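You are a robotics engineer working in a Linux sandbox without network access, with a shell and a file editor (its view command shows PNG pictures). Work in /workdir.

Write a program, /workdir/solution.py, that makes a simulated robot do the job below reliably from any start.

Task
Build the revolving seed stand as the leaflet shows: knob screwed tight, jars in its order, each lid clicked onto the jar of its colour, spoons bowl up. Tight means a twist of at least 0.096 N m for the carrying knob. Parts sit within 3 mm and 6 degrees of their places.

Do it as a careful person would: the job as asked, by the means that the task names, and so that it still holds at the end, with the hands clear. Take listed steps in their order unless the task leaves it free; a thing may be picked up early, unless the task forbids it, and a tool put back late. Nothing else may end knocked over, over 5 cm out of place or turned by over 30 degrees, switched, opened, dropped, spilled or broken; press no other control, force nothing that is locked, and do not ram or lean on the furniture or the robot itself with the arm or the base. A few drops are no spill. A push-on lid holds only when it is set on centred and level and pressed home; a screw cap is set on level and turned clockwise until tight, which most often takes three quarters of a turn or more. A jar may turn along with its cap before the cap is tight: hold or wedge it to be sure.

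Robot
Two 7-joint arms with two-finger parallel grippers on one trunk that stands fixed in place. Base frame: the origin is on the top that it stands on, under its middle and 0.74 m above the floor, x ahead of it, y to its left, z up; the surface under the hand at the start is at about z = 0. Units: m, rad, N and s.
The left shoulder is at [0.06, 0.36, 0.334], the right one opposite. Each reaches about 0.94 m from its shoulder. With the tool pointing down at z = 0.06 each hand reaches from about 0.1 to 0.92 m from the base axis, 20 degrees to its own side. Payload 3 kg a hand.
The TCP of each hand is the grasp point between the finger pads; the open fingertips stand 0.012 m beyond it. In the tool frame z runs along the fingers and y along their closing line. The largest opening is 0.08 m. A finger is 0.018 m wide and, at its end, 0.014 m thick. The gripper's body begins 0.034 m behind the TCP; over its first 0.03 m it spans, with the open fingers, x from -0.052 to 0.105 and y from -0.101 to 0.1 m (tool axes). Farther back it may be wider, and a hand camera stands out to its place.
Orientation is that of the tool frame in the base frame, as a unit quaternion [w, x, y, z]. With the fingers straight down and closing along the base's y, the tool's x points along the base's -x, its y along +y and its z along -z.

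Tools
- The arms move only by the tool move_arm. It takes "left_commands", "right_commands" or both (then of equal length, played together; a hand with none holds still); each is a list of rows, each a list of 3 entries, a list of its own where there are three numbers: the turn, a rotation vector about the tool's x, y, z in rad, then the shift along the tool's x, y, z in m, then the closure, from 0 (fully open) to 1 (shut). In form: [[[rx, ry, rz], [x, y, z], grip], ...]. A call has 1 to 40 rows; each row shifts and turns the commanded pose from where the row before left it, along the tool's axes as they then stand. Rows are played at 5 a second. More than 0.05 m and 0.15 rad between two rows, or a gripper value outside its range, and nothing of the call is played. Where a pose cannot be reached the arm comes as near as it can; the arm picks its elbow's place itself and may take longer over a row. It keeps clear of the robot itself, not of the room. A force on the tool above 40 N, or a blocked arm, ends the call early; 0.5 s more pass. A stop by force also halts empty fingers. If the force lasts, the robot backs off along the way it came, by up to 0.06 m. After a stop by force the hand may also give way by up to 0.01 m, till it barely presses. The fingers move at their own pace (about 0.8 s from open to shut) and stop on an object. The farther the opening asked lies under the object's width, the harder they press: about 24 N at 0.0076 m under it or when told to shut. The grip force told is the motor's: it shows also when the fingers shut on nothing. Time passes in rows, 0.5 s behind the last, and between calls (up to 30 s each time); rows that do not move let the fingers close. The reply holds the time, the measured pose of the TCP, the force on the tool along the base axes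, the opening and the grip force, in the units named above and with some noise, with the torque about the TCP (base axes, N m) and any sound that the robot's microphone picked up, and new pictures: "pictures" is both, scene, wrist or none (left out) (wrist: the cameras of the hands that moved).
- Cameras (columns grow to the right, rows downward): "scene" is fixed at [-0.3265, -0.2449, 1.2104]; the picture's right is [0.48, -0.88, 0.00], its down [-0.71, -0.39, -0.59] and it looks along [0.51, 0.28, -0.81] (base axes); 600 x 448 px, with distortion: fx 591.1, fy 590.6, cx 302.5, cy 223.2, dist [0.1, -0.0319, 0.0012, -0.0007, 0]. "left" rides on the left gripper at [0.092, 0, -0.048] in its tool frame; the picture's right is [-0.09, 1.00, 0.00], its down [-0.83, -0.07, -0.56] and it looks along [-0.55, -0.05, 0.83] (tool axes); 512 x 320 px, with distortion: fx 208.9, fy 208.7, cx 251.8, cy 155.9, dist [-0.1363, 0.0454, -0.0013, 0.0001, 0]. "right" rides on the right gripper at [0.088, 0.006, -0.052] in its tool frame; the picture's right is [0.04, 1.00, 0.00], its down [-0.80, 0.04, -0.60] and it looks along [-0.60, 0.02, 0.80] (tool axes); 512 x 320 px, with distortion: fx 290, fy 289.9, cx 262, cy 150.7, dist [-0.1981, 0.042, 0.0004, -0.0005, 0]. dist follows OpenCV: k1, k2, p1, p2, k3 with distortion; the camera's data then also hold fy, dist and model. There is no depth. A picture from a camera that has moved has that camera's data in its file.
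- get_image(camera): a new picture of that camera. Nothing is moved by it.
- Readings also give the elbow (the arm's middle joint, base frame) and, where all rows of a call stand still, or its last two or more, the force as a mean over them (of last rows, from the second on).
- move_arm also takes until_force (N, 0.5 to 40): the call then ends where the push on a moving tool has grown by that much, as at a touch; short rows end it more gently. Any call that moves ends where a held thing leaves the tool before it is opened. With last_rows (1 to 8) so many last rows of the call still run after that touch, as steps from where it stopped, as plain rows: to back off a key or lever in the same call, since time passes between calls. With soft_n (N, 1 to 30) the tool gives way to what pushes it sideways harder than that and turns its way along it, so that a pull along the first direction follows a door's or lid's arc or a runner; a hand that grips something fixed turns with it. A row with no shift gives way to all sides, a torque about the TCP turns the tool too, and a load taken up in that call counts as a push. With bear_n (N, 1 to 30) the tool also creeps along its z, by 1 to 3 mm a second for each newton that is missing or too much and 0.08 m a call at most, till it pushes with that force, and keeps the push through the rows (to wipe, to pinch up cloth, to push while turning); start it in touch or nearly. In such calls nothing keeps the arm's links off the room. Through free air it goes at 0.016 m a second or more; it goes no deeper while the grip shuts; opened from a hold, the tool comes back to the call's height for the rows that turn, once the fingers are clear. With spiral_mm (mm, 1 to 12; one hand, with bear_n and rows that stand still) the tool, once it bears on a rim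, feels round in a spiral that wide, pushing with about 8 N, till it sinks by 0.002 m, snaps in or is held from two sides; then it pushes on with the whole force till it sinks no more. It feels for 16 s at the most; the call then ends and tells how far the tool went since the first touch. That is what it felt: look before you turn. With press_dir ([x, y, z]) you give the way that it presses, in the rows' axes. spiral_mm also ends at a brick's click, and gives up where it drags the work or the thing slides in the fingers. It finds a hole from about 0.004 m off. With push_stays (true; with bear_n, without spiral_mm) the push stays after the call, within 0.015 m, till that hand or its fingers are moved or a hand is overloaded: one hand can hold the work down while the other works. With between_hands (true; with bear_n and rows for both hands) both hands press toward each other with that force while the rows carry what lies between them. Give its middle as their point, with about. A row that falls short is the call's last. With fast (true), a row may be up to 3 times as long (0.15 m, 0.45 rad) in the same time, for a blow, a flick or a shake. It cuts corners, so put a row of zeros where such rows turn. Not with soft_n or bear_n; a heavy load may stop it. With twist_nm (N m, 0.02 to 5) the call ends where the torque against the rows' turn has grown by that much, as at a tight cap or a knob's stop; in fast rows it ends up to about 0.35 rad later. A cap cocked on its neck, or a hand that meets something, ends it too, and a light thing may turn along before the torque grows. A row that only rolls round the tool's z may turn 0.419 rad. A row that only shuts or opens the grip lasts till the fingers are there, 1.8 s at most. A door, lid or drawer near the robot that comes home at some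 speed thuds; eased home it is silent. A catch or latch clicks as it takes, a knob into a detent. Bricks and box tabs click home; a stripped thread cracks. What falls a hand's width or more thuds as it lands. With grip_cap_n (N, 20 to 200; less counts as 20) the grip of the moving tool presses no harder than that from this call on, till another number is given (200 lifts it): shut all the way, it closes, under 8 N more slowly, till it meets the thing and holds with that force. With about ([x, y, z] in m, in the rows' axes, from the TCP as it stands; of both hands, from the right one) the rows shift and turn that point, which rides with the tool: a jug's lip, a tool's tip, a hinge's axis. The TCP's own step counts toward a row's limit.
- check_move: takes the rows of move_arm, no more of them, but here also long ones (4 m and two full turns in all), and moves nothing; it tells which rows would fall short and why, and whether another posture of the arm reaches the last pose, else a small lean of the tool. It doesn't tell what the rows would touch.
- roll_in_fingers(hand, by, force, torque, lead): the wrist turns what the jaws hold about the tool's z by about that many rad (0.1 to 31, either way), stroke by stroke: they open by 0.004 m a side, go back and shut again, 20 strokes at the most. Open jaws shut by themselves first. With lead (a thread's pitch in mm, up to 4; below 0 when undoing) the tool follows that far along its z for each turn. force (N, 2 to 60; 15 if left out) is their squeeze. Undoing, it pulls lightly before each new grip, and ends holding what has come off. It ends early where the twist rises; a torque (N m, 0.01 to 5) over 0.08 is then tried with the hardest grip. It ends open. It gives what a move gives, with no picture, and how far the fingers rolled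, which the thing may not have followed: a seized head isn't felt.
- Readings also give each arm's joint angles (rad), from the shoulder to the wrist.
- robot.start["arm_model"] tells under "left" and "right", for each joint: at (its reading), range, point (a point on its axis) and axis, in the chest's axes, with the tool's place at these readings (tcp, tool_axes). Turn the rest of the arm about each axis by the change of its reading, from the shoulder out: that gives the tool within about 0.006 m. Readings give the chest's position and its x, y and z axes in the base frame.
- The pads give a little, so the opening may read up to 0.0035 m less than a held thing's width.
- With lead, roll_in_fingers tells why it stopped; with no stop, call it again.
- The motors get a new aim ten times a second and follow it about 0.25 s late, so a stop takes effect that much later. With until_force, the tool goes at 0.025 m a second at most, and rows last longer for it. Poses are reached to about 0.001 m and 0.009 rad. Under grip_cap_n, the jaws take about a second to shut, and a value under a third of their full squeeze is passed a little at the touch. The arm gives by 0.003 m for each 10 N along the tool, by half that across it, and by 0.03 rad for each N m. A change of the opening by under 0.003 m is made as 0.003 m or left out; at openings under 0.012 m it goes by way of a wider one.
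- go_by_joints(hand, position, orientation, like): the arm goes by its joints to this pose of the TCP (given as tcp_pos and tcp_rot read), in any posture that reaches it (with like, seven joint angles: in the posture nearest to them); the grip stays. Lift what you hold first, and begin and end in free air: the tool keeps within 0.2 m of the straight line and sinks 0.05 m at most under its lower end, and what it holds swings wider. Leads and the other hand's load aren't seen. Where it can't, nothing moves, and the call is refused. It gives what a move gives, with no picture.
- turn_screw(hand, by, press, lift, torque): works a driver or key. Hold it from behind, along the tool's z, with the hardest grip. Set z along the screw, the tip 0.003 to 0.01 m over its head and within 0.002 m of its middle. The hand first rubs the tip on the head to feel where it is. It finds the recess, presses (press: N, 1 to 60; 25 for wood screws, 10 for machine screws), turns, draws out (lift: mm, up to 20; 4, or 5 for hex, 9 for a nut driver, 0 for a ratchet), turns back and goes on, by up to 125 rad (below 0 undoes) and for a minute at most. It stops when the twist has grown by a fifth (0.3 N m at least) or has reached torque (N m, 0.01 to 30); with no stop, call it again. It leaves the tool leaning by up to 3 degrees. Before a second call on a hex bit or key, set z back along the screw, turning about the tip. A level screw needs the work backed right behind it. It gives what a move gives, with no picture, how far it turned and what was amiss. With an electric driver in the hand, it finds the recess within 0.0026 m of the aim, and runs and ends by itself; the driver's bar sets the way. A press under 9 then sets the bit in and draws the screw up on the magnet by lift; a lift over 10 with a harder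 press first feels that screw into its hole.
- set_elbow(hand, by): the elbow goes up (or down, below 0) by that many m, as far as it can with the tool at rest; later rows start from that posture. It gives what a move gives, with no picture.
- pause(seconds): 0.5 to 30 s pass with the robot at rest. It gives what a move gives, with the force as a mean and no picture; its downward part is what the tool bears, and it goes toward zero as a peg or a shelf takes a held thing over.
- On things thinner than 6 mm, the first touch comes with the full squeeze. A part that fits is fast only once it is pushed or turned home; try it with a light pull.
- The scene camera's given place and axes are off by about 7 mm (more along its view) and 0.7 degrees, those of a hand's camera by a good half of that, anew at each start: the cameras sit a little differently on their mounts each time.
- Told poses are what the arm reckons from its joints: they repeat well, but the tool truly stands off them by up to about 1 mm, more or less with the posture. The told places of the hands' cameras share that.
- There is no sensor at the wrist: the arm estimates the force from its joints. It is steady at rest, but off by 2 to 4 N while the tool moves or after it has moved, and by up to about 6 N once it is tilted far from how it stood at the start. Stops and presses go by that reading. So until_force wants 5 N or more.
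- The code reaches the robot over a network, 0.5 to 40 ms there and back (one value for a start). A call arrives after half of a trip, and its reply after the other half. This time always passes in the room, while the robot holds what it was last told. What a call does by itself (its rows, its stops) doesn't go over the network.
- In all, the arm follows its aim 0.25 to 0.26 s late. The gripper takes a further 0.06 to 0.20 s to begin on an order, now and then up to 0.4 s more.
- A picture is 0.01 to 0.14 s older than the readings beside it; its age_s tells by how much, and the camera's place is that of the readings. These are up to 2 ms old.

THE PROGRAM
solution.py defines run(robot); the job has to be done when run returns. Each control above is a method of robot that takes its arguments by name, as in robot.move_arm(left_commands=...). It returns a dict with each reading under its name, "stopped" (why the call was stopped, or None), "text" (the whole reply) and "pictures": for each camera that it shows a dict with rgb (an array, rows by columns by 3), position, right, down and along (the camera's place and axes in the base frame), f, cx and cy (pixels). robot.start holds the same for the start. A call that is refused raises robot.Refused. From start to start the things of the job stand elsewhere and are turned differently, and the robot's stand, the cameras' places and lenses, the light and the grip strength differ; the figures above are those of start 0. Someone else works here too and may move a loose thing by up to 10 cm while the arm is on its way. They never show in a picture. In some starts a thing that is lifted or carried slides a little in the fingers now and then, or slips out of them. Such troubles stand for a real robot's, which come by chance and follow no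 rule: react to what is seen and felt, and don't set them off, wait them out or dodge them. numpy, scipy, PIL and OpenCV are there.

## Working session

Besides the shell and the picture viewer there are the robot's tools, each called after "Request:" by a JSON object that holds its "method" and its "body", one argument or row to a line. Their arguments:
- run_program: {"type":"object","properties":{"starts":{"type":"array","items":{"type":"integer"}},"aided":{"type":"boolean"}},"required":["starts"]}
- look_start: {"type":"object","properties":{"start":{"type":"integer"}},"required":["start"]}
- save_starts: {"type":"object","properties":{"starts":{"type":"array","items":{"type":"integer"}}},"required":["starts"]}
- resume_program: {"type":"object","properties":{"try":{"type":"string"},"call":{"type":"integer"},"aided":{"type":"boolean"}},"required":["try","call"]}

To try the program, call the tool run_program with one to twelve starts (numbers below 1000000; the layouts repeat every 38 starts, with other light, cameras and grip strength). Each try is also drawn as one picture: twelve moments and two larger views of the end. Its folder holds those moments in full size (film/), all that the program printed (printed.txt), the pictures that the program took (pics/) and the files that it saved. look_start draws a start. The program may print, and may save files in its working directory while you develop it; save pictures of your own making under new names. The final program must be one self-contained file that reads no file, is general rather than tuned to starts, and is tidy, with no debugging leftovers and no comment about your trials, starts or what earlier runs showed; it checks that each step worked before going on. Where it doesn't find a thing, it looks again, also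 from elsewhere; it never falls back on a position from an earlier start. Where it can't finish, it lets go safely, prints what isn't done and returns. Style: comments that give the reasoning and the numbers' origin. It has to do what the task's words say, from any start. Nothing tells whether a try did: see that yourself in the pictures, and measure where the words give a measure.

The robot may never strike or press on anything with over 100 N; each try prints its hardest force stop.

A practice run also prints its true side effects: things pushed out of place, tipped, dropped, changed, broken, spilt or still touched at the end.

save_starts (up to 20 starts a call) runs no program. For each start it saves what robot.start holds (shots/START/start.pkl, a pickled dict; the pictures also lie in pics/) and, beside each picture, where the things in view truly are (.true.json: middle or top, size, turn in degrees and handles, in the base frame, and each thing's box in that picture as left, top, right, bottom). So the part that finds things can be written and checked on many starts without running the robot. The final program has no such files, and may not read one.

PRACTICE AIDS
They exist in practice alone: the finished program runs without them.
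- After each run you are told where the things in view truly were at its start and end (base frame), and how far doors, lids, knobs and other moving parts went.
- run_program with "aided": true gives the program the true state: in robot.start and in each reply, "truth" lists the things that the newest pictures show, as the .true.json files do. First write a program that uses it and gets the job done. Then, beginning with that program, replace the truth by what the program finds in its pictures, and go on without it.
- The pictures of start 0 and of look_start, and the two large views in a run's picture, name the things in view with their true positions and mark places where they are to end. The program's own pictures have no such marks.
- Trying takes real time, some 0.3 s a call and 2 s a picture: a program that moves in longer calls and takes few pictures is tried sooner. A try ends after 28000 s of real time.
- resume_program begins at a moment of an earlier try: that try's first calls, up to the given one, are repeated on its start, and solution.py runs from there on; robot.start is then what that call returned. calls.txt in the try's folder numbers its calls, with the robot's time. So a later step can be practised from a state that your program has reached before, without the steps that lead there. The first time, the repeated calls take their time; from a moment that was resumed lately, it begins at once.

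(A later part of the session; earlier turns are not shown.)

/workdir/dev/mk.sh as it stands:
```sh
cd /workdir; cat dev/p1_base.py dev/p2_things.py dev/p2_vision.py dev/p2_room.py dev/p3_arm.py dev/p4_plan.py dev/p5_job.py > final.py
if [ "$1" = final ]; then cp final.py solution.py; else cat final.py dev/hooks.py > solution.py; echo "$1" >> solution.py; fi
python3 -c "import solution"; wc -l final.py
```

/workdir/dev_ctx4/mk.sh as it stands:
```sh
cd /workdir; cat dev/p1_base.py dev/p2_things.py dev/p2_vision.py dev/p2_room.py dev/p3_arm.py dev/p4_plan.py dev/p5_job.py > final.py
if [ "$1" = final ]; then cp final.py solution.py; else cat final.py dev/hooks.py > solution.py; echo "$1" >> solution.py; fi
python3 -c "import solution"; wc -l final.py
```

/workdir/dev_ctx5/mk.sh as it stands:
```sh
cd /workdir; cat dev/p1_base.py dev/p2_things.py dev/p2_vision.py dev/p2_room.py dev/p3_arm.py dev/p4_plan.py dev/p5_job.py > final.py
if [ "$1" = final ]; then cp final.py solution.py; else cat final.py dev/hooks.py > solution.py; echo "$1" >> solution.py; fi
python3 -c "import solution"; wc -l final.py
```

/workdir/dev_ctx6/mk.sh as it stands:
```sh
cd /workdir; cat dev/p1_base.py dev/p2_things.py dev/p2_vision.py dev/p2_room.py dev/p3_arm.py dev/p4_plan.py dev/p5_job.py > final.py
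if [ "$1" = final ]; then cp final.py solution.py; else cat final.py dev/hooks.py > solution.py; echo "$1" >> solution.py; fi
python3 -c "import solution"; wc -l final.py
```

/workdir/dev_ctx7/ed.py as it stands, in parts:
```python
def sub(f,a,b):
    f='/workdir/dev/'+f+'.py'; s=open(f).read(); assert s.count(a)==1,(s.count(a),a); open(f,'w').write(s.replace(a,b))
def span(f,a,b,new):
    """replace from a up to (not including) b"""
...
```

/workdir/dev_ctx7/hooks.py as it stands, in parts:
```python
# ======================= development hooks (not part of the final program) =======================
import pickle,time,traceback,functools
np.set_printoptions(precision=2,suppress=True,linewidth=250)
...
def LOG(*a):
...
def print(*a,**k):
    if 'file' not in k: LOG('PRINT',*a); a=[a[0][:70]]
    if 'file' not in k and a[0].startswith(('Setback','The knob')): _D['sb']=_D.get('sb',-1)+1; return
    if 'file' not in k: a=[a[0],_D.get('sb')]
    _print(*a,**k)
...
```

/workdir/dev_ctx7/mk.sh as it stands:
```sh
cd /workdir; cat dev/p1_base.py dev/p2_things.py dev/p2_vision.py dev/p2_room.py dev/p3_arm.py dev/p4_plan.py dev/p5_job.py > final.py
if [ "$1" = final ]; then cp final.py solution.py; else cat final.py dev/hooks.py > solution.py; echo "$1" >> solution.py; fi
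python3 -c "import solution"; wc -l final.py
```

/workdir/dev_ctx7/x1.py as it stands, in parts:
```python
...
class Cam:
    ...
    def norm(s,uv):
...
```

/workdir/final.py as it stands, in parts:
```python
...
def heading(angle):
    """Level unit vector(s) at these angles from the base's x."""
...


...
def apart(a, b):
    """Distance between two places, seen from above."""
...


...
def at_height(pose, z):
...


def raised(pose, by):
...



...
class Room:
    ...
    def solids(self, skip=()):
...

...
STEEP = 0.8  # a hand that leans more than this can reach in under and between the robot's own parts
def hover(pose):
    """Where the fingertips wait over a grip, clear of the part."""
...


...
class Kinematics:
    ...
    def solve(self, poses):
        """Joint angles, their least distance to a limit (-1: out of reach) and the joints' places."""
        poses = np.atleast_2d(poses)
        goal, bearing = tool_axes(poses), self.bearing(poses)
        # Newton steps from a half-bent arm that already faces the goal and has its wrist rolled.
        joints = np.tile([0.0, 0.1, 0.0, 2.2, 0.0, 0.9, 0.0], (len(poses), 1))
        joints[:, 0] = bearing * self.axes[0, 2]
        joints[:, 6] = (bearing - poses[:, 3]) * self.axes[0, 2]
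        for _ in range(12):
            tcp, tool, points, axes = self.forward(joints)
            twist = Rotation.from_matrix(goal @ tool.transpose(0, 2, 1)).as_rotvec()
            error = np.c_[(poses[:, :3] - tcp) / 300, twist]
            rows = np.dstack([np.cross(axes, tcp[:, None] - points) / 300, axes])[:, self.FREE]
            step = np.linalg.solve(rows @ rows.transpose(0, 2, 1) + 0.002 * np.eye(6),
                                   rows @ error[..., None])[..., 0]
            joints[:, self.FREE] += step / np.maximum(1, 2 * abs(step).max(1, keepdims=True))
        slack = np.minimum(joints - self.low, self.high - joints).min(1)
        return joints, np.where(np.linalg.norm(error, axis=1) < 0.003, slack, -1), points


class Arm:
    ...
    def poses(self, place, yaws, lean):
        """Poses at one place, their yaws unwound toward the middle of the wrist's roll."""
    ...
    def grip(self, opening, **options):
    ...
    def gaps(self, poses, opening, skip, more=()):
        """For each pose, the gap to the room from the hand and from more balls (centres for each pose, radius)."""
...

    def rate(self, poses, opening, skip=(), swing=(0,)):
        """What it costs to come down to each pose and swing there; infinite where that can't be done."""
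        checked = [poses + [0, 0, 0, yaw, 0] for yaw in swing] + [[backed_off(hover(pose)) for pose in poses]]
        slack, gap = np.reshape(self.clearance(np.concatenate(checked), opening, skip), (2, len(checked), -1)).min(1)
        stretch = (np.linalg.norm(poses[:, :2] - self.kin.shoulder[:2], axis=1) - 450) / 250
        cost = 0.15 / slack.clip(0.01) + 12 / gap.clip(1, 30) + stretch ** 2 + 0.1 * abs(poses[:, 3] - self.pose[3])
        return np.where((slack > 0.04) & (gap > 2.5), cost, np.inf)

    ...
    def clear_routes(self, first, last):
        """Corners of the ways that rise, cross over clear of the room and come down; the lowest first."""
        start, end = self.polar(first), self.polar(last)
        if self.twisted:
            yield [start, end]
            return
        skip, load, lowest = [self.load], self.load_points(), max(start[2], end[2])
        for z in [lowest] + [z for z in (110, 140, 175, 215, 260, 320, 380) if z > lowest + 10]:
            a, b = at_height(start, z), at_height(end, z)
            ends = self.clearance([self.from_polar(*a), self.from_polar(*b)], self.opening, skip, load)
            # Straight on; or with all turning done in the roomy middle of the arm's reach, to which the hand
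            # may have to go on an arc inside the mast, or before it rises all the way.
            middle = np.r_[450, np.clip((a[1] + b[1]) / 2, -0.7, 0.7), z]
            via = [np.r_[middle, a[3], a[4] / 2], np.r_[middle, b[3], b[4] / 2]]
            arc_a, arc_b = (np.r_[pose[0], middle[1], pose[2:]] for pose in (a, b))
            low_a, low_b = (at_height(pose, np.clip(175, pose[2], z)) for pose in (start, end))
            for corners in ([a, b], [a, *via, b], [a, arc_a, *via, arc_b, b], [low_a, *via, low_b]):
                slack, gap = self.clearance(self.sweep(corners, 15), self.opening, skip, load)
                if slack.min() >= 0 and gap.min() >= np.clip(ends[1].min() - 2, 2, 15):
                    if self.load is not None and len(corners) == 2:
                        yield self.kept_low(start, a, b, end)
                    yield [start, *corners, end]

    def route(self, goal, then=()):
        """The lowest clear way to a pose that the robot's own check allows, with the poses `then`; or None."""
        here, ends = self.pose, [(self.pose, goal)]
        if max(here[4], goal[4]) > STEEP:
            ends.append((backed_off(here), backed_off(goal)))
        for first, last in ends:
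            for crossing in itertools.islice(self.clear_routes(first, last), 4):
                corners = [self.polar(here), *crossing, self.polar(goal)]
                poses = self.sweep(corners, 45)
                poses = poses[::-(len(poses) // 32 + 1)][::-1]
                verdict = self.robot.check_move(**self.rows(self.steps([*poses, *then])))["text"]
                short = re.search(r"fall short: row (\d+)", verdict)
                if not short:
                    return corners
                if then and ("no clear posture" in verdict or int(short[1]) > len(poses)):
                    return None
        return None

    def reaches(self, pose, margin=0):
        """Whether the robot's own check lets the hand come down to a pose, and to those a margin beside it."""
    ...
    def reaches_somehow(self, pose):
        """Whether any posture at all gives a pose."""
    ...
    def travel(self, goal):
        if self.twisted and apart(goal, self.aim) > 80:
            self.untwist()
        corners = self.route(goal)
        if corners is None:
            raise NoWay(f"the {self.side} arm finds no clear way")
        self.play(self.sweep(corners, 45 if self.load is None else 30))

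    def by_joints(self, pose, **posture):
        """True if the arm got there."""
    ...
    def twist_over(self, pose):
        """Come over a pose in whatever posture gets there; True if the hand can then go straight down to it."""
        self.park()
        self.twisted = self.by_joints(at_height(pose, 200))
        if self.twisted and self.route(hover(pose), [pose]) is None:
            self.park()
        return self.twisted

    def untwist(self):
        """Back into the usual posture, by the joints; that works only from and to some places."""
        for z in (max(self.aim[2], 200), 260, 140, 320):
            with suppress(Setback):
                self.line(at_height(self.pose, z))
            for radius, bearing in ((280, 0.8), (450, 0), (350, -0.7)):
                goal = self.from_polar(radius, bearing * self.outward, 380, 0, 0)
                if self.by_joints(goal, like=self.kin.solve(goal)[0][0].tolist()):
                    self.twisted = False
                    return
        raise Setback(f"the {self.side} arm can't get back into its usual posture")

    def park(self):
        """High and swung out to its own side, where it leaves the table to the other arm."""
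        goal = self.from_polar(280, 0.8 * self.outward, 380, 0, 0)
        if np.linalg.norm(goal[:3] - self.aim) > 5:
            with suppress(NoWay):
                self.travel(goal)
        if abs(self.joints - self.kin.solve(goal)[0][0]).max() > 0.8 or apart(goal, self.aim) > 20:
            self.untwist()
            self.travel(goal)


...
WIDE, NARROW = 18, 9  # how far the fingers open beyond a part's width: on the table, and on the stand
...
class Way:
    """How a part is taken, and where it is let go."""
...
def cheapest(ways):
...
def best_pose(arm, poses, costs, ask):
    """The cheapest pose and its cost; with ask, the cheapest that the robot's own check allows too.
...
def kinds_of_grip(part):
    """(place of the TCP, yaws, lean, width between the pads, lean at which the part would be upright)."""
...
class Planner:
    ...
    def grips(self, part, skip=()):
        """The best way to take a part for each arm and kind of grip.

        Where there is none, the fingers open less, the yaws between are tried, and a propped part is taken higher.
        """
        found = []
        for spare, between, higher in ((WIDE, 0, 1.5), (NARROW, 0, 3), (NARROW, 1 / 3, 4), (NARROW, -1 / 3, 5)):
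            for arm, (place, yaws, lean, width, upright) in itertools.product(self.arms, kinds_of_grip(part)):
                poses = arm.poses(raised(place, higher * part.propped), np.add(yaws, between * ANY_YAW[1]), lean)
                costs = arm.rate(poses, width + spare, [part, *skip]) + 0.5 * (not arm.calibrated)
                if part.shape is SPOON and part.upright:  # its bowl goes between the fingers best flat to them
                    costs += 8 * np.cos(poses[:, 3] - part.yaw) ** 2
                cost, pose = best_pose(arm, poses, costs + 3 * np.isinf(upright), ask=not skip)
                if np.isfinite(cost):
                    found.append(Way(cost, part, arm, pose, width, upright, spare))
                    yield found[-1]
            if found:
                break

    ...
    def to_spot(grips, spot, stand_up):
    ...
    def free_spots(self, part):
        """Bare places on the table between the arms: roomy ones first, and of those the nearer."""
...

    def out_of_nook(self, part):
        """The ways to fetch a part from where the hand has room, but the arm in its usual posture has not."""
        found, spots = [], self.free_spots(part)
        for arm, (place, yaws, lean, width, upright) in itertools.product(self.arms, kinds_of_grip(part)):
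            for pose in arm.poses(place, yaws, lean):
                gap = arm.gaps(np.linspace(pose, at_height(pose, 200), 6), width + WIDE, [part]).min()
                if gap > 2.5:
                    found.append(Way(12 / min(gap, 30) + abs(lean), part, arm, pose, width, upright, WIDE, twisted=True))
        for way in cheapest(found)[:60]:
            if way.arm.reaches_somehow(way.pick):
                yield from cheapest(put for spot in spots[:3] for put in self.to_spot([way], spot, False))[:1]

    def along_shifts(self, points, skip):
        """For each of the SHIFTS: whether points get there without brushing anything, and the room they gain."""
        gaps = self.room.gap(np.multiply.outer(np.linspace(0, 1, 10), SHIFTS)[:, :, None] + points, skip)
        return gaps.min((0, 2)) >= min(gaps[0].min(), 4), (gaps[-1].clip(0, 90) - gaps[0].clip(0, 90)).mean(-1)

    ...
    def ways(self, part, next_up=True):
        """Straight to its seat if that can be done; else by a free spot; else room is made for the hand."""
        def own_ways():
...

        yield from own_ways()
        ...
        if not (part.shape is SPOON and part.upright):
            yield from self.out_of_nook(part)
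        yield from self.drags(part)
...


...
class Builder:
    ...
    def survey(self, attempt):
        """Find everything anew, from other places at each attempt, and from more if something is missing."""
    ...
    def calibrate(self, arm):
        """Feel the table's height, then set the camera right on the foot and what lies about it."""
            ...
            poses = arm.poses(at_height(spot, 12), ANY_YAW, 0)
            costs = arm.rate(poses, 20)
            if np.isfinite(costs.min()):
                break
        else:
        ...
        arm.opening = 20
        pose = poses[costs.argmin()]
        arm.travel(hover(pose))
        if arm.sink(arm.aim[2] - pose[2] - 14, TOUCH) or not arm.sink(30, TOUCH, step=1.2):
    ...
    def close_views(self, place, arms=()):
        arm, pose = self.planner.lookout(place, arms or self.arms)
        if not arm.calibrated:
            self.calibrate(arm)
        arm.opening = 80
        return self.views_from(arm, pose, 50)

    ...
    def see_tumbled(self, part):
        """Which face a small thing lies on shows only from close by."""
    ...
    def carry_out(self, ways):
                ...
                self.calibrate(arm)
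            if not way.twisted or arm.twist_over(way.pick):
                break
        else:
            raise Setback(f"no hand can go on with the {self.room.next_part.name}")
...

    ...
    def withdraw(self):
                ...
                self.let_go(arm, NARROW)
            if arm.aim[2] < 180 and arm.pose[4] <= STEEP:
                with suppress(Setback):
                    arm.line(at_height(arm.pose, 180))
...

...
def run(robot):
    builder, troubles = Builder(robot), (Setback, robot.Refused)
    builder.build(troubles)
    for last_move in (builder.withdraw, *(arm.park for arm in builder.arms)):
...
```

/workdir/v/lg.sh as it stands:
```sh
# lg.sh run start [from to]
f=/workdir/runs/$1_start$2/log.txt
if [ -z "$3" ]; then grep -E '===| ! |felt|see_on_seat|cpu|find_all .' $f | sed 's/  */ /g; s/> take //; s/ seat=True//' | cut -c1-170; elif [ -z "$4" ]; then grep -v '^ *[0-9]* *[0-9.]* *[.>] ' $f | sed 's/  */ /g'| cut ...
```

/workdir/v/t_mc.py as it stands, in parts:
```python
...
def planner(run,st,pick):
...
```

Request:
{"method": "resume_program", "body": {
  "try": "runs/039_start32",
  "call": 379
}}

```text
start 32: the program ran to its end; ended at 132 s after 14 calls; force stops 0; side effects: wj muk lid yellow is still touched; picture: runs/042_start32/film.png
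truly, at the start (base frame, m): iron stand foot middle [0.365, 0.084, 0.039], turned -107.0 degrees; thrust bearing middle [0.067, -0.09, -0.002], turned -172.0 degrees; turning dish middle [0.295, 0.423, 0.002], turned -106.0 degrees; spacer sleeve middle [0.215, 0.149, 0.001], turned 178.0 degrees; jar plate middle [0.475, 0.209, 0.003], turned 147.0 degrees; green seed jar middle [0.469, 0.044, 0.024], turned -25.0 degrees; yellow seed jar middle [0.259, -0.286, 0.024], turned 143.0 degrees; pink seed jar middle [0.282, 0.185, 0.024], turned 27.0 degrees; seed spoon middle [0.266, -0.038, 0.052], turned -117.0 degrees; seed spoon middle [0.241, -0.083, 0.052], turned -145.0 degrees; seed spoon middle [0.222, -0.128, 0.052], turned -117.0 degrees; carrying knob middle [0.112, 0.086, 0.007], turned 84.0 degrees; green jar lid middle [0.335, -0.167, -0.001], turned -134.0 degrees; yellow jar lid middle [-0.047, -0.082, -0.001], turned -127.0 degrees; pink jar lid middle [0.18, 0.191, -0.001], turned 28.0 degrees; leaflet middle [0.576, -0.066, 0.126], turned -121.0 degrees
truly, at the end (base frame, m): iron stand foot middle [0.365, 0.084, 0.039], turned -107.0 degrees; thrust bearing middle [0.067, -0.09, -0.002], turned -172.0 degrees; turning dish middle [0.295, 0.423, 0.002], turned -106.0 degrees; spacer sleeve middle [0.215, 0.149, 0.001], turned 178.0 degrees; jar plate middle [0.475, 0.209, 0.003], turned 147.0 degrees; green seed jar middle [0.469, 0.044, 0.024], turned -25.0 degrees; yellow seed jar middle [0.259, -0.286, 0.024], turned 143.0 degrees; pink seed jar middle [0.282, 0.185, 0.024], turned 27.0 degrees; seed spoon middle [0.266, -0.038, 0.052], turned -117.0 degrees; seed spoon middle [0.241, -0.083, 0.052], turned -145.0 degrees; seed spoon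 middle [0.222, -0.128, 0.052], turned -117.0 degrees; carrying knob middle [0.112, 0.086, 0.007], turned 84.0 degrees; green jar lid middle [0.335, -0.167, -0.001], turned -134.0 degrees; yellow jar lid middle [0.249, -0.2, 0.205], turned 162.0 degrees; pink jar lid middle [0.18, 0.191, -0.001], turned 28.0 degrees; spoon block middle [0.243, -0.081, 0.009], turned -117.0 degrees
```

```bash
cd /workdir && grep -E '= |Error' runs/042_start32/log.txt | cut -c13-230
```

```text
=  [ 2.21 -0.27  0.17  2.85  2.27 -0.36 -1.55] [-47.3 -81.3 197.8] [0.0519, -0.3721, 0.66] [-47.3  -81.3  197.8    1.57  -0.45]
=  [ 1.23 -0.42  0.03  3.    2.24 -0.44 -1.41] [ 251.4 -199.3  199.5]
=  went 132.1 None [ 252. -199.  220.] [ 1.11 -0.48  0.07  2.93  2.44 -0.48 -1.71] [0.0239, -0.4219, 0.6529] 46.0
= rows 450 0.7 200 -0.45 9 #
= rows 450 0.7 200 0 9 (row 6: joint 5, 6 at its end (1 is at the shoulder); short by 0.016 m and 0.052 rad; another posture of the a
= rows 450 0.7 200 0.5 9 (row 3: joint 5, 6 at its end (1 is at the shoulder); short by 0.011 m and 0.052 rad; another posture of the a
= rows 400 0.7 20 -0.45 18 #
=  refused [ 255.18 -560.96  380.     -0.8     0.  ] ['like'] it found no way there; nothing moved
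=  refused [ 255.18 -560.96  380.     -0.8     0.  ] ['like'] it found no way there; nothing moved
=  refused [ 255.18 -560.96  380.     -0.8     0.  ] ['like'] it found no way there; nothing moved
=  refused [ 255.18 -560.96  380.     -0.8     0.  ] ['like'] it found no way there; nothing moved
```

```bash
cd /workdir; python3 - <<'E'
import sys; sys.path.insert(0,'/workdir/dev'); from ed import *
sub('p3_arm','''        if self.twisted and apart(goal, self.aim) > 80:
            self.untwist()
''','')
sub('p3_arm','''        if self.twisted:
            yield [start, end]
            return
''','')
span('p3_arm','        poses = np.atleast_2d(poses)\n        _, slack, joints','    def rate(','''        poses = np.atleast_2d(poses)
        load = poses[:, None, :3] + np.reshape(load, (-1, 3)), 0
        if self.twisted:  # the arm is then left to the robot's own check
            return np.ones(len(poses)), self.gaps(poses, opening, skip, [load])
        _, slack, joints = self.kin.solve(poses)
        # The wrist and the lower forearm are about 130 mm thick with their housings.
        forearm = np.stack([joints[:, 4] + share * (joints[:, 3] - joints[:, 4]) for share in (0, 0.2, 0.4)], 1), 70
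        return slack, self.gaps(poses, opening, skip, [forearm, load])

''')
sub('p3_arm','''            for corners in ([a, b], [a, *via, b], [a, arc_a, *via, arc_b, b], [low_a, *via, low_b]):
''','''            detours = [a, *via, b], [a, arc_a, *via, arc_b, b], [low_a, *via, low_b]
            if self.twisted:  # it can't turn the hand as freely, but it can come nearer to its shoulder
                detours = ([a, a + [out, 0, 0, 0, 0], arc_a + [out, 0, 0, 0, 0], b] for out in (-50, 80))
            for corners in ([a, b], *detours):
''')
sub('p3_arm','itertools.islice(self.clear_routes(first, last), 4)','itertools.islice(self.clear_routes(first, last), None if self.twisted else 4)')
span('p3_arm','        self.park()\n        self.twisted = self.by_joints','    def untwist','''        self.park()
        self.twisted = self.by_joints(at_height(pose, 200))
        return self.twisted and self.reaches(pose)

''')
sub('p3_arm','if np.linalg.norm(goal[:3] - self.aim) > 5:','if np.linalg.norm(goal[:3] - self.aim) > 5 and not self.twisted:')
sub('p3_arm','''        if abs(self.joints - self.kin.solve(goal)[0][0]).max() > 0.8 or apart(goal, self.aim) > 20:
''','''        # Long runs of rows wind the arm up, too.
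        if self.twisted or abs(self.joints - self.kin.solve(goal)[0][0]).max() > 0.8 or apart(goal, self.aim) > 20:
''')
span('p4_plan','    def out_of_nook(self','    def along_shifts','''    def twisted_grips(self, part):
        """The grips for which the hand has room, and which the arm reaches in some other posture than its usual one."""
        found = []
        for arm, (place, yaws, lean, width, upright) in itertools.product(self.arms, kinds_of_grip(part)):
            for pose in arm.poses(raised(place, 1.5 * part.propped), yaws, lean):
                gap = arm.gaps(np.linspace(pose, at_height(pose, 200), 6), width + WIDE, [part]).min()
                cost = 12 / min(gap, 30) + abs(lean) if gap > 2.5 else np.inf
                found.append(Way(cost, part, arm, pose, width, upright, WIDE, twisted=True))
        return (way for way in cheapest(found)[:60] if way.arm.reaches_somehow(way.pick))

    def to_any_spot(self, grip):
        """The way on from a grip to the first free spot that its arm reaches as it is now; or None."""
        ways = (way for spot in self.free_spots(grip.part)[:4] for way in self.to_spot([grip], spot, False)[:8])
        return next((way for way in ways if way.arm.reaches(way.drop)), None)

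''')
sub('p4_plan','self.out_of_nook(part)','self.twisted_grips(part)')
sub('p5_job','''            if not way.twisted or arm.twist_over(way.pick):
                break
''','''            if not way.twisted or arm.twist_over(way.pick) and (way := self.planner.to_any_spot(way)):
                break
            arm.park()
''')
sub('p5_job','''            if arm.aim[2] < 180 and arm.pose[4] <= STEEP:
''','''            if arm.twisted:
                arm.park()
            elif arm.aim[2] < 180 and arm.pose[4] <= STEEP:
''')
E
cat > dev/t_probe3.py <<'E'
def _run(robot):
    b=Builder(robot); room=b.room; b.survey(0)
    part=min(room.lids,key=lambda p:p.place[0])
    for i in range(4):
        for a in b.arms: a.park()
        if part.place[0]>150: break
        for t in room.solids():
            if t.tumbled: b.see_tumbled(t)
        for a in b.arms: a.park()
        b.carry_out(b.planner.ways(part,next_up=False))
E
sh dev/mk.sh "$(cat dev/t_probe3.py)"
```

```text
2002 final.py
```

Request:
{"method": "run_program", "body": {
  "starts": [32,35],
  "aided": true
}}

```text
start 32: the program crashed; ended at 174 s after 357 calls; force stops 0; side effects: none; picture: runs/043_start32/film.png
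truly, at the start (base frame, m): iron stand foot middle [0.365, 0.084, 0.039], turned -107.0 degrees; thrust bearing middle [0.067, -0.09, -0.002], turned -172.0 degrees; turning dish middle [0.295, 0.423, 0.002], turned -106.0 degrees; spacer sleeve middle [0.215, 0.149, 0.001], turned 178.0 degrees; jar plate middle [0.475, 0.209, 0.003], turned 147.0 degrees; green seed jar middle [0.469, 0.044, 0.024], turned -25.0 degrees; yellow seed jar middle [0.259, -0.286, 0.024], turned 143.0 degrees; pink seed jar middle [0.282, 0.185, 0.024], turned 27.0 degrees; seed spoon middle [0.266, -0.038, 0.052], turned -117.0 degrees; seed spoon middle [0.241, -0.083, 0.052], turned -145.0 degrees; seed spoon middle [0.222, -0.128, 0.052], turned -117.0 degrees; carrying knob middle [0.112, 0.086, 0.007], turned 84.0 degrees; green jar lid middle [0.335, -0.167, -0.001], turned -134.0 degrees; yellow jar lid middle [-0.047, -0.082, -0.001], turned -127.0 degrees; pink jar lid middle [0.18, 0.191, -0.001], turned 28.0 degrees; leaflet middle [0.576, -0.066, 0.126], turned -121.0 degrees
truly, at the end (base frame, m): iron stand foot middle [0.276, 0.09, 0.039], turned -106.0 degrees; turning dish middle [0.295, 0.423, 0.002], turned -106.0 degrees; spacer sleeve middle [0.215, 0.149, 0.001], turned 178.0 degrees; jar plate middle [0.475, 0.209, 0.003], turned 147.0 degrees; green seed jar middle [0.469, 0.044, 0.024], turned -25.0 degrees; yellow seed jar middle [0.259, -0.286, 0.024], turned 143.0 degrees; pink seed jar middle [0.282, 0.185, 0.024], turned 27.0 degrees; green jar lid middle [0.335, -0.167, -0.001], turned -134.0 degrees; pink jar lid middle [0.18, 0.191, -0.001], turned 28.0 degrees; steel canister lid middle [0.339, -0.519, 0.093], turned 162.0 degrees; steel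 canister middle [0.338, -0.52, 0.046], turned 162.0 degrees
Traceback (most recent call last):
  File "solution.py", line 2110, in run
    try: _run(_Robot(robot))
         ~~~~^^^^^^^^^^^^^^^
  File "solution.py", line 2122, in _run
    b.carry_out(b.planner.ways(part,next_up=False))
    ~~~~~~~~~~~^^^^^^^^^^^^^^^^^^^^^^^^^^^^^^^^^^^^
  File "solution.py", line 1912, in carry_out
    self.calibrate(arm)
    ~~~~~~~~~~~~~~^^^^^
  File "solution.py", line 2047, in g
    try: r=f(self,*a,**k)
           ~^^^^^^^^^^^^^
  File "solution.py", line 1626, in calibrate
    arm.travel(hover(pose))
    ~~~~~~~~~~^^^^^^^^^^^^^
  File "solution.py", line 1187, in travel
    raise NoWay(f"the {self.side} arm finds no clear way")
<run_path>.NoWay: the right arm finds no clear way

start 35: the program crashed; ended at 207 s after 271 calls; force stops 0; side effects: none; picture: runs/043_start35/film.png
truly, at the start (base frame, m): iron stand foot middle [0.33, -0.024, 0.046], turned -44.0 degrees; thrust bearing middle [0.265, 0.167, 0.005], turned 165.0 degrees; turning dish middle [0.467, 0.144, 0.009], turned -96.0 degrees; spacer sleeve middle [0.201, 0.12, 0.008], turned -72.0 degrees; jar plate middle [0.41, 0.37, 0.01], turned 94.0 degrees; green seed jar middle [0.235, -0.341, 0.031], turned 71.0 degrees; yellow seed jar middle [0.134, -0.238, 0.031], turned -133.0 degrees; pink seed jar middle [0.468, -0.007, 0.031], turned -69.0 degrees; seed spoon middle [0.451, -0.169, 0.059], turned -103.0 degrees; seed spoon middle [0.44, -0.217, 0.059], turned -103.0 degrees; seed spoon middle [0.429, -0.266, 0.059], turned -103.0 degrees; carrying knob middle [0.124, 0.241, 0.014], turned 40.0 degrees; green jar lid middle [0.332, -0.232, 0.006], turned -173.0 degrees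; yellow jar lid middle [0.077, 0.142, 0.006], turned -15.0 degrees; pink jar lid middle [0.039, -0.236, 0.006], turned 3.0 degrees; steel canister lid middle [0.564, -0.554, 0.1], turned -180.0 degrees
truly, at the end (base frame, m): iron stand foot middle [0.33, -0.024, 0.046], turned -44.0 degrees; thrust bearing middle [0.265, 0.167, 0.005], turned 165.0 degrees; turning dish middle [0.467, 0.144, 0.009], turned -96.0 degrees; spacer sleeve middle [0.201, 0.12, 0.008], turned -72.0 degrees; jar plate middle [0.41, 0.37, 0.01], turned 94.0 degrees; yellow seed jar middle [0.339, 0.156, 0.031], turned 167.0 degrees; pink seed jar middle [0.468, -0.007, 0.031], turned -69.0 degrees; seed spoon middle [0.451, -0.169, 0.059], turned -103.0 degrees; seed spoon middle [0.44, -0.217, 0.059], turned -103.0 degrees; seed spoon middle [0.429, -0.266, 0.059], turned -103.0 degrees; carrying knob middle [0.124, 0.241, 0.014], turned 40.0 degrees; green jar lid middle [0.332, -0.232, 0.006], turned -173.0 degrees; yellow jar lid middle [0.077, 0.142, 0.006], turned -15.0 degrees; pink jar lid middle [0.039, -0.236, 0.006], turned 3.0 degrees; spoon block middle [0.438, -0.216, 0.016], turned -103.0 degrees
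Traceback (most recent call last):
  File "solution.py", line 2110, in run
    try: _run(_Robot(robot))
         ~~~~^^^^^^^^^^^^^^^
  File "solution.py", line 2122, in _run
    b.carry_out(b.planner.ways(part,next_up=False))
    ~~~~~~~~~~~^^^^^^^^^^^^^^^^^^^^^^^^^^^^^^^^^^^^
  File "solution.py", line 1925, in carry_out
    self.take(way)
    ~~~~~~~~~^^^^^
  File "solution.py", line 2047, in g
    try: r=f(self,*a,**k)
           ~^^^^^^^^^^^^^
  File "solution.py", line 1709, in take
    self.see_part(part, self.views_from(arm, hover(way.pick), 35))
                        ~~~~~~~~~~~~~~~^^^^^^^^^^^^^^^^^^^^^^^^^^
  File "solution.py", line 1654, in views_from
    arm.travel(pose)
    ~~~~~~~~~~^^^^^^
  File "solution.py", line 1187, in travel
    raise NoWay(f"the {self.side} arm finds no clear way")
<run_path>.NoWay: the right arm finds no clear way
```

```bash
cd /workdir && for s in 32 35; do grep -E '= | ! |Error|cpu|see_p' runs/043_start$s/log.txt | cut -c1-200; done
```

```text
  76  109.7 ! go_by_joints right [ 0.62 -0.26 -0.12  2.23 -0.03  1.28  0.02] clock: 109.7
 357  166.3  ! calibrate the right arm finds no clear way score 0.22 yellow jar[ 308.8 -337.2   21. ]t90.0 err[ 28.  -29.2  -9.7]T0
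 357  166.3 ! CRASH Traceback (most recent call last):
 357  166.3 < cpu 48
 156  100.6 > take === yellow jar left [ 134.1 -238.1   57.    -2.1   -0.4] -> [339.  156.   57.   -3.1  -0.4] seat=False
 164  106.5  < see_part 0.54 yellow jar[ 135.3 -238.    -0. ]t0.0 err[1.3 0.  0.5]T0
 180  145.1 ! go_by_joints left [-2.69  1.45  2.39  2.62 -0.78  1.83  0.89] clock: 145.1
 252  199.9 > take === pink lid right [  39.  -235.8   20.8    1.3    1. ] -> [ 378.  -183.    20.8    2.6    1. ] seat=False
 271  207.1  ! take the right arm finds no clear way score 0.33 yellow jar[340.3 158.4  56.4]t173.3 err[-0.5 -0.7 -4.9]T0
 271  207.1 ! CRASH Traceback (most recent call last):
    self.see_part(part, self.views_from(arm, hover(way.pick), 35))
 271  207.1 < cpu 28
```

```bash
cd /workdir && sh v/lg.sh 043 32 74 400 | grep -v check | tail -14 | cut -c1-160;  sh v/lg.sh 043 32 353 400 | grep check | sed -E 's/(row [0-9]+)(, [0-9]+)+/\1../' | cut -c1-200; echo; awk '$1>=250' runs/043_start35/log.txt | sed -E 's/  */ /g; s/(row [0-9]+)(, [0-9]+)+/\1../' | head -24| cut -c1-190
```

```text
 102 152.0 . l 29 [364.5 85.6 142.9] F [-3. 2. 1.] M -0.1 w 79.6 0.0 
 103 152.0 . pic 24
 103 152.0 < calibrate ('left', np.float64(-6.7), array([ 1.98, -1.19, -9.65, -1.69, 2.24, 1.01]))
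 105 155.7 . l 10 [ 283.5 -241.3 134.5] F [-1. 0. -0.] M -0.06 w 79.6 0.1 
 106 155.7 . pic 25
 112 157.3 . l 3 [ 259.3 -284.6 134.7] F [-2. 0. -0.] M 0.05 w 79.6 0.0 
 113 157.3 . pic 26
 113 157.3 < sight yellow jar [(0.17, [259, -285, 31], 0)]
 113 157.3 < see_tumbled yellow jar[ 258.9 -285.2 -0. ]t0.0 err[-0.1 0.8 0.3]T0
 115 166.3 . l 39 [252.2 561. 371. ] F [-1. 1. -0.] M -0.12 w 79.6 0.0 
 357 166.3 > calibrate [ 4.22 2.73 -9.35 -8.14 2.75 7.72]
 357 166.3 ! calibrate the right arm finds no clear way score 0.22 yellow jar[ 308.8 -337.2 21. ]t90.0 err[ 28. -29.2 -9.7]T0
 357 166.3 ! CRASH Traceback (most recent call last):
 357 166.3 < cpu 48
 353 166.3 check left hand would fall short: row 16.. (row 16: the arm would meet the other arm; short by 0.053 m and 0.122 rad; another postu
 354 166.3 check left hand would fall short: row 18.. (row 18: the arm would meet the other arm; short by 0.031 m and 0.07 rad; another postur
 355 166.3 check left hand would fall short: row 17.. (row 17: the arm would meet the other arm; short by 0.049 m and 0.122 rad; another posture of the arm re
 356 166.3 check left hand would fall short: row 1 (row 1: joint 2, 4 at its end (1 is at the shoulder); short by 0.668 m and 0.733 rad; no clear posture reaches the last pose from here; it does with 
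 357 166.3 check right hand would fall short: row 1 (row 1: joint 2, 4 at its end (1 is at the shoulder); short by 0.539 m and 1.902 rad; another posture of the arm reaches the last pose)

left_tcp_pos: [0.2552, 0.5611, 0.3804]
left_tcp_rot: [0.0, -0.391, 0.921, -0.001]
left_
 251 199.9 . r 27 [329.3 -24.3 148.7] F [1. 0. 2.] M 0.16 w 80.1 0.0 
 252 199.9 . pic 26
 252 199.9 < calibrate ('right', np.float64(-0.6), array([ 4.46, 5.55, -1.14, 8.29, -3.2 , -4.89]))
 252 199.9 > take === pink lid right [ 39. -235.8 20.8 1.3 1. ] -> [ 378. -183. 20.8 2.6 1. ] seat=False
 254 207.1 . r 29 [ 5. -227.3 54.1] F [2. 0. 0.] M 0.01 w 64.1 0.0 
 255 207.1 . pic 27
 256 207.1 check right hand would fall short: row 3 (row 3: the arm would meet the robot's body; short by 0.028 m and 0.0 rad; no clear posture reaches the last pose from here; it does with 
 257 207.1 check right hand would fall short: row 4 (row 4: the arm would meet the robot's body; short by 0.028 m and 0.0 rad; no clear posture reaches the last pose from here; it does with 
 258 207.1 check right hand would fall short: row 16.. (row 16: the arm would meet the robot's body; short by 0.004 m and 0.017 rad; no clear posture reaches the last pose from here; it does
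 259 207.1 check right hand would fall short: row 4 (row 4: the arm would meet the robot's body; short by 0.03 m and 0.0 rad; no clear posture reaches the last pose from here; it does with t
 260 207.1 check right hand would fall short: row 9 (row 9: the arm would meet the robot's body; short by 0.005 m and 0.0 rad; no clear posture reaches the last pose from here; it does with 
 261 207.1 check right hand would fall short: row 19 (row 19: the arm would meet the robot's body; short by 0.005 m and 0.0 rad; no clear posture reaches the last pose from here; it does wit
 262 207.1 check right hand would fall short: row 11 (row 11: the arm would meet the robot's body; short by 0.005 m and 0.0 rad; no clear posture reaches the last pose from here; it does wit
 263 207.1 check right hand would fall short: row 20 (row 20: the arm would meet the robot's body; short by 0.005 m and 0.0 rad; no clear posture reaches the last pose from here; it does wit
 264 207.1 check right hand would fall short: row 2 (row 2: the arm would meet the robot's body; short by 0.019 m and 0.0 rad; no clear posture reaches the last pose from here; it does with 
 265 207.1 check right hand would fall short: row 3 (row 3: the arm would meet the robot's body; short by 0.019 m and 0.0 rad; no clear posture reaches the last pose from here; it does with 
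 266 207.1 check right hand would fall short: row 15.. (row 15: the arm would meet the robot's body; short by 0.006 m and 0.017 rad; no clear posture reaches the last pose from here; it does
 267 207.1 check right hand would fall short: row 3 (row 3: the arm would meet the robot's body; short by 0.019 m and 0.0 rad; no clear posture reaches the last pose from here; it does with 
 268 207.1 check right hand would fall short: row 8 (row 8: the arm would meet the robot's body; short by 0.005 m and 0.0 rad; no clear posture reaches the last pose from here; it does with 
 269 207.1 check right hand would fall short: row 19 (row 19: the arm would meet the robot's body; short by 0.005 m and 0.0 rad; no clear posture reaches the last pose from here; it does wit
 270 207.1 check right hand would fall short: row 10 (row 10: the arm would meet the robot's body; short by 0.005 m and 0.0 rad; no clear posture reaches the last pose from here; it does wit
```

```bash
cd /workdir && python3 - <<'E'
import sys; sys.path.insert(0,'/workdir/dev'); from ed import *
sub('p5_job','''            costs = arm.rate(poses, 20)
            if np.isfinite(costs.min()):
''','''            cost, pose = best_pose(arm, poses, arm.rate(poses, 20), ask=True)
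            if np.isfinite(cost):
''')
sub('p5_job','''        pose = poses[costs.argmin()]
        arm.travel(hover(pose))''','''        arm.travel(hover(pose))''')
sub('p5_job','''            if not arm.calibrated:
                self.calibrate(arm)
            if not way.twisted''','''            if not arm.calibrated:
                self.calibrate(arm)
                return  # all places have shifted a little, so the step is planned anew
            if not way.twisted''')
sub('p4_plan','''                costs = arm.rate(poses, width + spare''','''                if lean > STEEP and not part.lying:  # the pads' lowest corners are then 5 mm beyond the TCP
                    poses[:, :3] += 5 * heading(poses[:, 3])
                costs = arm.rate(poses, width + spare''')
E
sed -i 's/range(4)/range(7)/' dev/t_probe3.py; cat dev/p2_vision.py
```

```text
# ---------------------------------------------------------------------------------------------
# Seeing
# ---------------------------------------------------------------------------------------------

# How far a fit may move a thing: standard deviations of x, y, z and of the turns about them.
ON_TABLE = (10, 10, 0.05, 0.001, 0.001, 0.3)
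IN_SEAT = (10, 10, 0.3, 0.03, 0.03, 0.3)
ON_STAND = (10, 10, 0.2, 0.001, 0.001, 0.3)
IN_HAND = (1, 0.1, 0.2, 0.003, 0.003, 0.02)  # the pads centre a thing, but it can slide between them
SWUNG = (2, 0.1, 0.5, 0.005, 0.08, 0.02)  # and a long one swings at a touch
ON_ITS_WAY = (2, 2, 5, 0.05, 0.05, 0.3)
ANYHOW = (10, 10, 10, 0.2, 0.2, 0.2)
SEEN = 0.3  # the least agreement with the pictures at which an outline counts as found


def freedom_of(loose):
    """A spoon has play in its block; all else lies flat on the table, unless it is propped."""
    return ON_ITS_WAY if loose.propped else IN_SEAT if loose.shape is SPOON else ON_TABLE


def sample(image, pixels):
    """The image between its pixels; zero outside."""
    grid = pixels.reshape(-1, pixels.shape[-2], 2).astype(np.float32)
    return cv2.remap(image, grid, None, cv2.INTER_LINEAR).reshape(*pixels.shape[:-1], -1)


def grain(rgb, clear):
    """Each pixel's edge direction, and whether the pixel is clear.

    The angle is doubled, so that it doesn't matter which side is the darker one. All steps over
    about 4 grey levels a pixel count alike, and clutter averages out to zero.
    """
    smooth = cv2.GaussianBlur(rgb, (0, 0), 0.9)
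    x, y = np.gradient(smooth, axis=1), np.gradient(smooth, axis=0)
    xx, xy, yy = (cv2.transform(product, np.ones((1, 3)) / 3) for product in (x * x, x * y, y * y))
    scale = clear / (xx + yy + 4 ** 2)
    return np.dstack([(xx - yy) * scale, 2 * xy * scale, clear])


class View:
    """A new picture from a hand's camera."""

    def __init__(self, arm, picture):
        self.arm, self.picture = arm, picture
        self.told_axes = Rotation.from_matrix(
            np.array([picture[key] for key in ("right", "down", "along")]).T).as_matrix()
        self.rgb = picture["rgb"].astype(np.float32)
        self.clear = np.zeros(self.rgb.shape[:2], np.float32)
        self.clear[4:-4, 4:-4] = 1
        for side in (-1, 1):
            finger = np.array([(x, side * (arm.width / 2 + y), z) for x in (-10, 10) for y, z in
                               ((0, 12), (14, 12), (0, -13), (22, -6), (20, -36), (52, -36))])
            self.blank(arm.tcp + finger @ arm.axes.T)
        self.grain = grain(self.rgb, self.clear)

    def blank(self, points):
        """Rule out the part of the picture that a body covers, and 3 pixels round it."""
        hull = cv2.convexHull(self.project(points).clip(-2000, 2000).astype(np.int32))
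        self.clear = cv2.polylines(cv2.fillConvexPoly(self.clear.copy(), hull, 0), [hull], True, 0, 6)

    def without(self, things):
        view = copy(self)
        for thing in things:
            view.blank(thing.surface)
        return view

    def softened(self, place, blur):
        """With its edges spread by so many mm at a place, so that a coarse search can't step over them."""
        view = copy(self)
        view.grain = cv2.GaussianBlur(self.grain, (0, 0), blur * self.picture["f"] / np.linalg.norm(self.eye - place))
        return view

    def shows(self, points):
        return sample(self.clear, self.project(np.atleast_2d(points))).min() > 0.99

    @property
    def eye(self):
        return (np.array(self.picture["position"]) * 1000 - self.arm.table * UP
                + self.told_axes @ self.arm.mount[:3])

    def project(self, points):
        lens = self.picture
        k1, k2, p1, p2, _ = lens["dist"]
        seen = (points - self.eye) @ (self.told_axes @ turn(self.arm.mount[3:]))
        x, y = (seen[..., k] / np.maximum(seen[..., 2], 1) for k in (0, 1))
        # The lens's polynomial holds only as far as the picture's corners.
        reach = 1.6 * (lens["cx"] ** 2 + lens["cy"] ** 2) / lens["f"] ** 2
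        square = np.minimum(x * x + y * y, reach)
        scale = 1 + square * (k1 + k2 * square) + 2 * (p1 * y + p2 * x) * (square < reach)
        return np.stack([lens["f"] * (x * scale + p2 * square) + lens["cx"],
                         lens["fy"] * (y * scale + p1 * square) + lens["cy"]], -1)

    def outline(self, group, others=()):
        """The group's edge points that nothing hides, and their normals in the picture."""
        eye, found = self.eye, []
        for thing in group:
            edges = thing.shape.edges(thing.local(eye)) @ thing.axes.T
            edges[:, 0] += thing.place
            found.append(edges)
        edges = np.concatenate(found)
        cells = (self.project(edges[:, 0]) / 2).round() @ [1, 1000]  # one point in two pixels will do
        edges = edges[np.unique(cells, return_index=True)[1]]
        for thing in [*group, *others]:
            if len(thing.shape.profile) and apart(thing.place, group[0].place) < 170:
                steps = np.arange(1, 2 * thing.shape.height + 60, 2.5)[:, None, None]
                rays = edges[:, 0] + steps * unit(eye - edges[:, 0])
                edges = edges[~thing.shape.holds(thing.local(rays)).any(0)]
        onward = unit(self.project(edges[:, 0] + 0.1 * edges[:, 1]) - self.project(edges[:, 0]))
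        return edges[:, 0], onward[:, ::-1] * [1, -1]

    def agreement(self, points, normals):
        """Sums over outline points: how well the picture's edges run along them, and how many show."""
        if not len(normals):
            return np.zeros((2, *points.shape[:-2]))
        cosine, sine, clear = np.moveaxis(sample(self.grain, self.project(points)), -1, 0)
        x, y = normals.T
        return np.array([cosine @ (x * x - y * y) + sine @ (2 * x * y), clear.sum(-1)])

    def offsets(self, points, normals, reach):
        """For each outline point: the pixels to the strongest edge near it, and whether there is one."""
        steps = np.arange(-reach - 1, reach + 1.1, 0.2)
        pixels = self.project(points)
        colours = sample(self.rgb, pixels[:, None] + steps[:, None] * normals[:, None])
        change = np.linalg.norm(gaussian_filter1d(colours, 3, axis=1, order=1, mode="nearest"), axis=2) * 5
        peaks = change[:, 1:-1] * (change[:, 1:-1] >= np.maximum(change[:, 2:], change[:, :-2]))
        best = np.argmax(peaks * np.exp(-(steps[1:-1] / reach) ** 2), 1)
        return steps[1:-1][best], (peaks.max(1) > 4) & (sample(self.clear, pixels)[:, 0] > 0.99)

    @cached_property
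    def tints(self):
        """Every pixel's colour as in Shape.colour. Most of the space between the arms is bare table."""
        red, green, blue = cv2.split(np.log(self.rgb + 10))
        tints = np.dstack([red - green, green - blue, (red + green) / 2])
        pixels = self.project(level_grid((300, 0), (150, 450), 15))
        seen = sample(self.clear, pixels)[..., 0] > 0.99
        return tints - np.median(sample(tints, pixels)[seen] if seen.sum() > 50 else tints[self.clear > 0], 0)

    def likeness(self, colour, leeway):
        """0 to 1 for each pixel. Cameras differ in saturation, so strong colours get more room."""
        spread = np.r_[np.array([0.05, 0.07]) + 0.25 * np.abs(colour[:2]), leeway]
        return (np.exp(-0.5 * (((self.tints - colour) / spread) ** 2).sum(2)) * self.clear).astype(np.float32)


def colour_match(thing, views):
    """0 to 1: how well the pictures show a thing's colour. Of a lying jar that is the band's, which tells its ends."""
    shape, colour, (z, radius) = thing.shape, thing.shape.colour, thing.shape.patch
    centre = thing.along(z) if thing.tilt < 1 or shape is SPOON else thing.middle
    if abs(thing.tilt - np.pi / 2) < 0.57 and shape in BANDS:
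        centre, radius, colour = thing.along(48) + 21 * unit(UP - thing.axes[2, 2] * thing.axes[:, 2]), 3, BANDS[shape]
    points = centre + np.concatenate([share * min(radius, shape.radius) * AROUND[::4] for share in (0.3, 0.65)])
    total, count = sum(sample(np.dstack([view.likeness(colour, shape.leeway), view.clear]),
                              view.project(points)).sum(0) for view in views)
    return total / (count + 1)


def faces_right(lid, views):
    """Whether a lid is the way up that it is taken to be: its top is evenly lit, its inside dark by the wall."""
    votes = 0
    for view in views:
        facing = unit(lid.local(view.eye))[2]
        points = lid.along(12 * (facing > 0)) + np.multiply.outer([6, 18], AROUND) @ lid.axes.T
        if view.shows(points) and np.linalg.norm(view.eye - lid.place) < 350:  # from afar, the wall is a pixel wide
            middle, by_the_wall = sample(view.tints, view.project(points))[..., 2]
            hollow = np.median(middle) - np.percentile(by_the_wall, 25) > 0.15
            votes += facing ** 3 * (-1 if hollow else 1)
    return votes >= 0


def either_way(reach, step, direction=UP):
    """Shifts or turns along a direction, from -reach to reach."""
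    count = int(reach / step + 0.5)
    return np.outer(step * np.arange(-count, count + 1), direction)


def level_grid(centre, reach, step):
    """Points on the table, as rows by columns by 3."""
    counts = np.broadcast_to(reach, 2) // step
    x, y = np.meshgrid(*[middle + step * np.arange(-n, n + 1) for middle, n in zip(centre, counts)])
    return np.dstack([x, y, 0 * x]).astype(float)


def search(group, views, shifts=0 * UP, turns=(0 * UP,), others=(), pivot=None):
    """Try these shifts and turns on a rigid group; leave it where its outline lies best on edges.

    Returns the mean agreement there: 0.4 to 0.9 on the thing itself, about 0 on anything else.
    """
    pivot = group[0].place if pivot is None else pivot
    shifts = np.reshape(shifts, (-1, 1, 3))
    scores = []
    for rotation in turns:
        turned = [replace(thing).move(0, turn(rotation), pivot) for thing in group]
        outlines = [view.outline(turned, [thing for thing in others if thing not in group]) for view in views]
        total, count = sum(view.agreement(points + shifts, normals)
                           for view, (points, normals) in zip(views, outlines))
        scores.append(total / (count + 15))  # the 15 keeps a few stray points from scoring high
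    far = np.linalg.norm(shifts[:, 0, :2], axis=1)  # of two places that are about as good, the nearer wins
    row, column = np.unravel_index(np.argmax(scores - 0.006 * far.clip(0, 10)), np.shape(scores))
    for thing in group:
        thing.move(shifts[column, 0], turn(turns[row]), pivot)
    return scores[row][column]


def leverage(slopes, arms, axes):
    """Pixels across each edge for a shift along these axes and a turn about them."""
    return np.c_[slopes @ axes, np.cross(arms, slopes) @ axes]


def fit(groups, views, freedom, others=(), arms=(), reaches=(5, 3, 2, 1.5, 1.5)):
    """Draw rigid groups onto the nearest edges, to a fraction of a pixel (weighted Gauss-Newton).

    The freedom counts about a group's first thing, along level axes that are turned with it.
    With arms, their cameras' mounts are fitted too; these are told to about 4 mm and 0.4 degrees.
    """
    spread = np.concatenate([freedom] * len(groups) + [(4, 4, 6, 0.008, 0.008, 0.008)] * len(arms))
    moved = np.concatenate([np.zeros(6)] * len(groups) + [arm.mount for arm in arms])
    frames = [turn(group[0].yaw * UP) for group in groups]
    for reach in reaches:
        normal_matrix, pull = np.diag(spread ** -2), -moved / spread ** 2
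        for (index, group), view in itertools.product(enumerate(groups), views):
            points, normals = view.outline(group, [thing for thing in others if thing not in group])
            if not len(points):
                continue
            offsets, found = view.offsets(points, normals, reach)
            slopes = ((view.project(points + 0.01 * np.eye(3)[:, None]) - view.project(points))
                      * normals).sum(2).T / 0.01
            rows = np.zeros((len(points), len(spread) // 6, 6))
            rows[:, index] = leverage(slopes, points - group[0].place, frames[index])
            if view.arm in arms:
                rows[:, len(groups) + arms.index(view.arm)] = -leverage(slopes, points - view.eye, view.told_axes)
            rows = rows.reshape(len(points), -1)
            weighted = rows.T * found / (1 + (offsets / (reach / 3)) ** 2)
            normal_matrix += weighted @ rows
            pull += weighted @ offsets
        steps = np.linalg.solve(normal_matrix, pull)
        moved += steps
        for group, frame, step in zip(groups, frames, steps.reshape(-1, 6)):
            pivot = group[0].place
            for thing in group:
                thing.move(frame @ step[:3], turn(frame @ step[3:]), pivot)
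        for arm, mount in zip(arms, moved.reshape(-1, 6)[len(groups):]):
            arm.mount = mount.copy()


def slanted_fits(thing, views, centre):
    """The three likeliest poses, at any slant, of a thing whose coloured patch is near a point."""
    (along, radius), found = thing.shape.patch, []
    flat = radius > 50  # the foot, the dish and the plate are too wide to turn over in a fall
    step, reach = min(11 / max(along, radius), 0.3), max(0.7 * radius, 10)
    shifts = level_grid((0, 0), reach, reach / 5)[:, :, None] + either_way(reach, reach / 5)
    views = sorted(views, key=lambda view: np.linalg.norm(view.eye - centre))
    soft = [view.softened(centre, 5 if flat else 2) for view in views[:6]]
    for tilt in np.arange(0, 1.1 if flat else np.pi + step / 2, step):
        for yaw in np.linspace(0, 2 * np.pi, int(2 * np.pi * abs(np.sin(tilt)) / step) + 1, endpoint=False):
            axes = turn(yaw * UP) @ turn([0, tilt, 0])
            trial = replace(thing, place=centre - along * axes[:, 2], axes=axes)
            if trial.surface[:, 2].min() > -reach:
                found.append((search([trial], soft, shifts), trial))
    for _, trial in sorted(found, key=lambda sighting: -sighting[0])[:3]:
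        search([trial], soft, shifts / 4, either_way(thing.shape.period / 2, 0.1, trial.axes[:, 2]))
        fit([[trial]], views, ANYHOW, reaches=(8, 6, 4, 3, 2, 1.5)[0 if flat else 2:])
        yield trial


TABLE_STEP = 3
TABLE = level_grid((330, 0), (480, 760), TABLE_STEP)


def colour_map(views, colour, z, leeway=0.35):
    """How much each place at this height over the table has the colour, in all views that show it."""
    total, count = cv2.split(sum(sample(np.dstack([view.likeness(colour, leeway), view.clear]),
                                        view.project(TABLE + z * UP)) for view in views))
    return total / (count + 0.5)


def ring_map(views, z, radius):
    """How well a level circle about each place lies on edges, in all views that show it."""
    total = 0
    for view in views:
        pixels = view.project(TABLE + z * UP)
        total += grain(sample(view.rgb, pixels), cv2.erode(sample(view.clear, pixels), None))
    x, y, _ = cv2.split(level_grid((0, 0), radius + 6, TABLE_STEP))
    ring, doubled = np.exp(-((np.hypot(x, y) - radius) / 3) ** 2), 2 * np.arctan2(y, x)
    cosine, sine, count = (cv2.filter2D(layer, -1, kernel * ring / ring.sum()) for layer, kernel
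                           in zip(cv2.split(total), (np.cos(doubled), np.sin(doubled), 1)))
    return np.maximum(cosine + sine, 0) / (count + 1)


def blurred(chart, radius):
    return cv2.GaussianBlur(chart, (0, 0), radius / TABLE_STEP)


def blobs(chart, radius):
    """High where a patch of about this radius stands out from what is round it."""
    return blurred(chart, radius / 2) - blurred(chart, 1.2 * radius)


def peaks(chart, count, spacing, least=0):
    """The places of a chart's highest peaks."""
    for _ in range(count):
        if chart.max() <= least:
            break
        place = TABLE.reshape(-1, 3)[np.argmax(chart)]
        chart = np.where(np.linalg.norm(TABLE - place, axis=2) < spacing, -1, chart)
        yield place
```

```bash
cd /workdir && python3 - <<'E'
import sys; sys.path.insert(0,'/workdir/dev'); from ed import *
sub('p5_job','''    builder, troubles = Builder(robot), (Setback, robot.Refused)
''','''    # A reckoning that a hidden or missing thing upsets is met like any setback: by looking again.
    troubles = (Setback, robot.Refused, ValueError, TypeError, LookupError, cv2.error)
    builder = Builder(robot)
''')
sub('hooks','''    if 'file' not in k: LOG('PRINT',*a); a=[a[0][:70]]
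''','''    if 'file' not in k and sys.exc_info()[1] and not isinstance(sys.exc_info()[1],Setback): LOG('! PYERROR',traceback.format_exc()[-900:])
    if 'file' not in k: LOG('PRINT',*a); a=[a[0][:70]]
''')
sub('hooks','import pickle,time','import sys,pickle,time')
E
sh dev/mk.sh "$(cat dev/t_probe3.py)"
```

```text
2006 final.py
```

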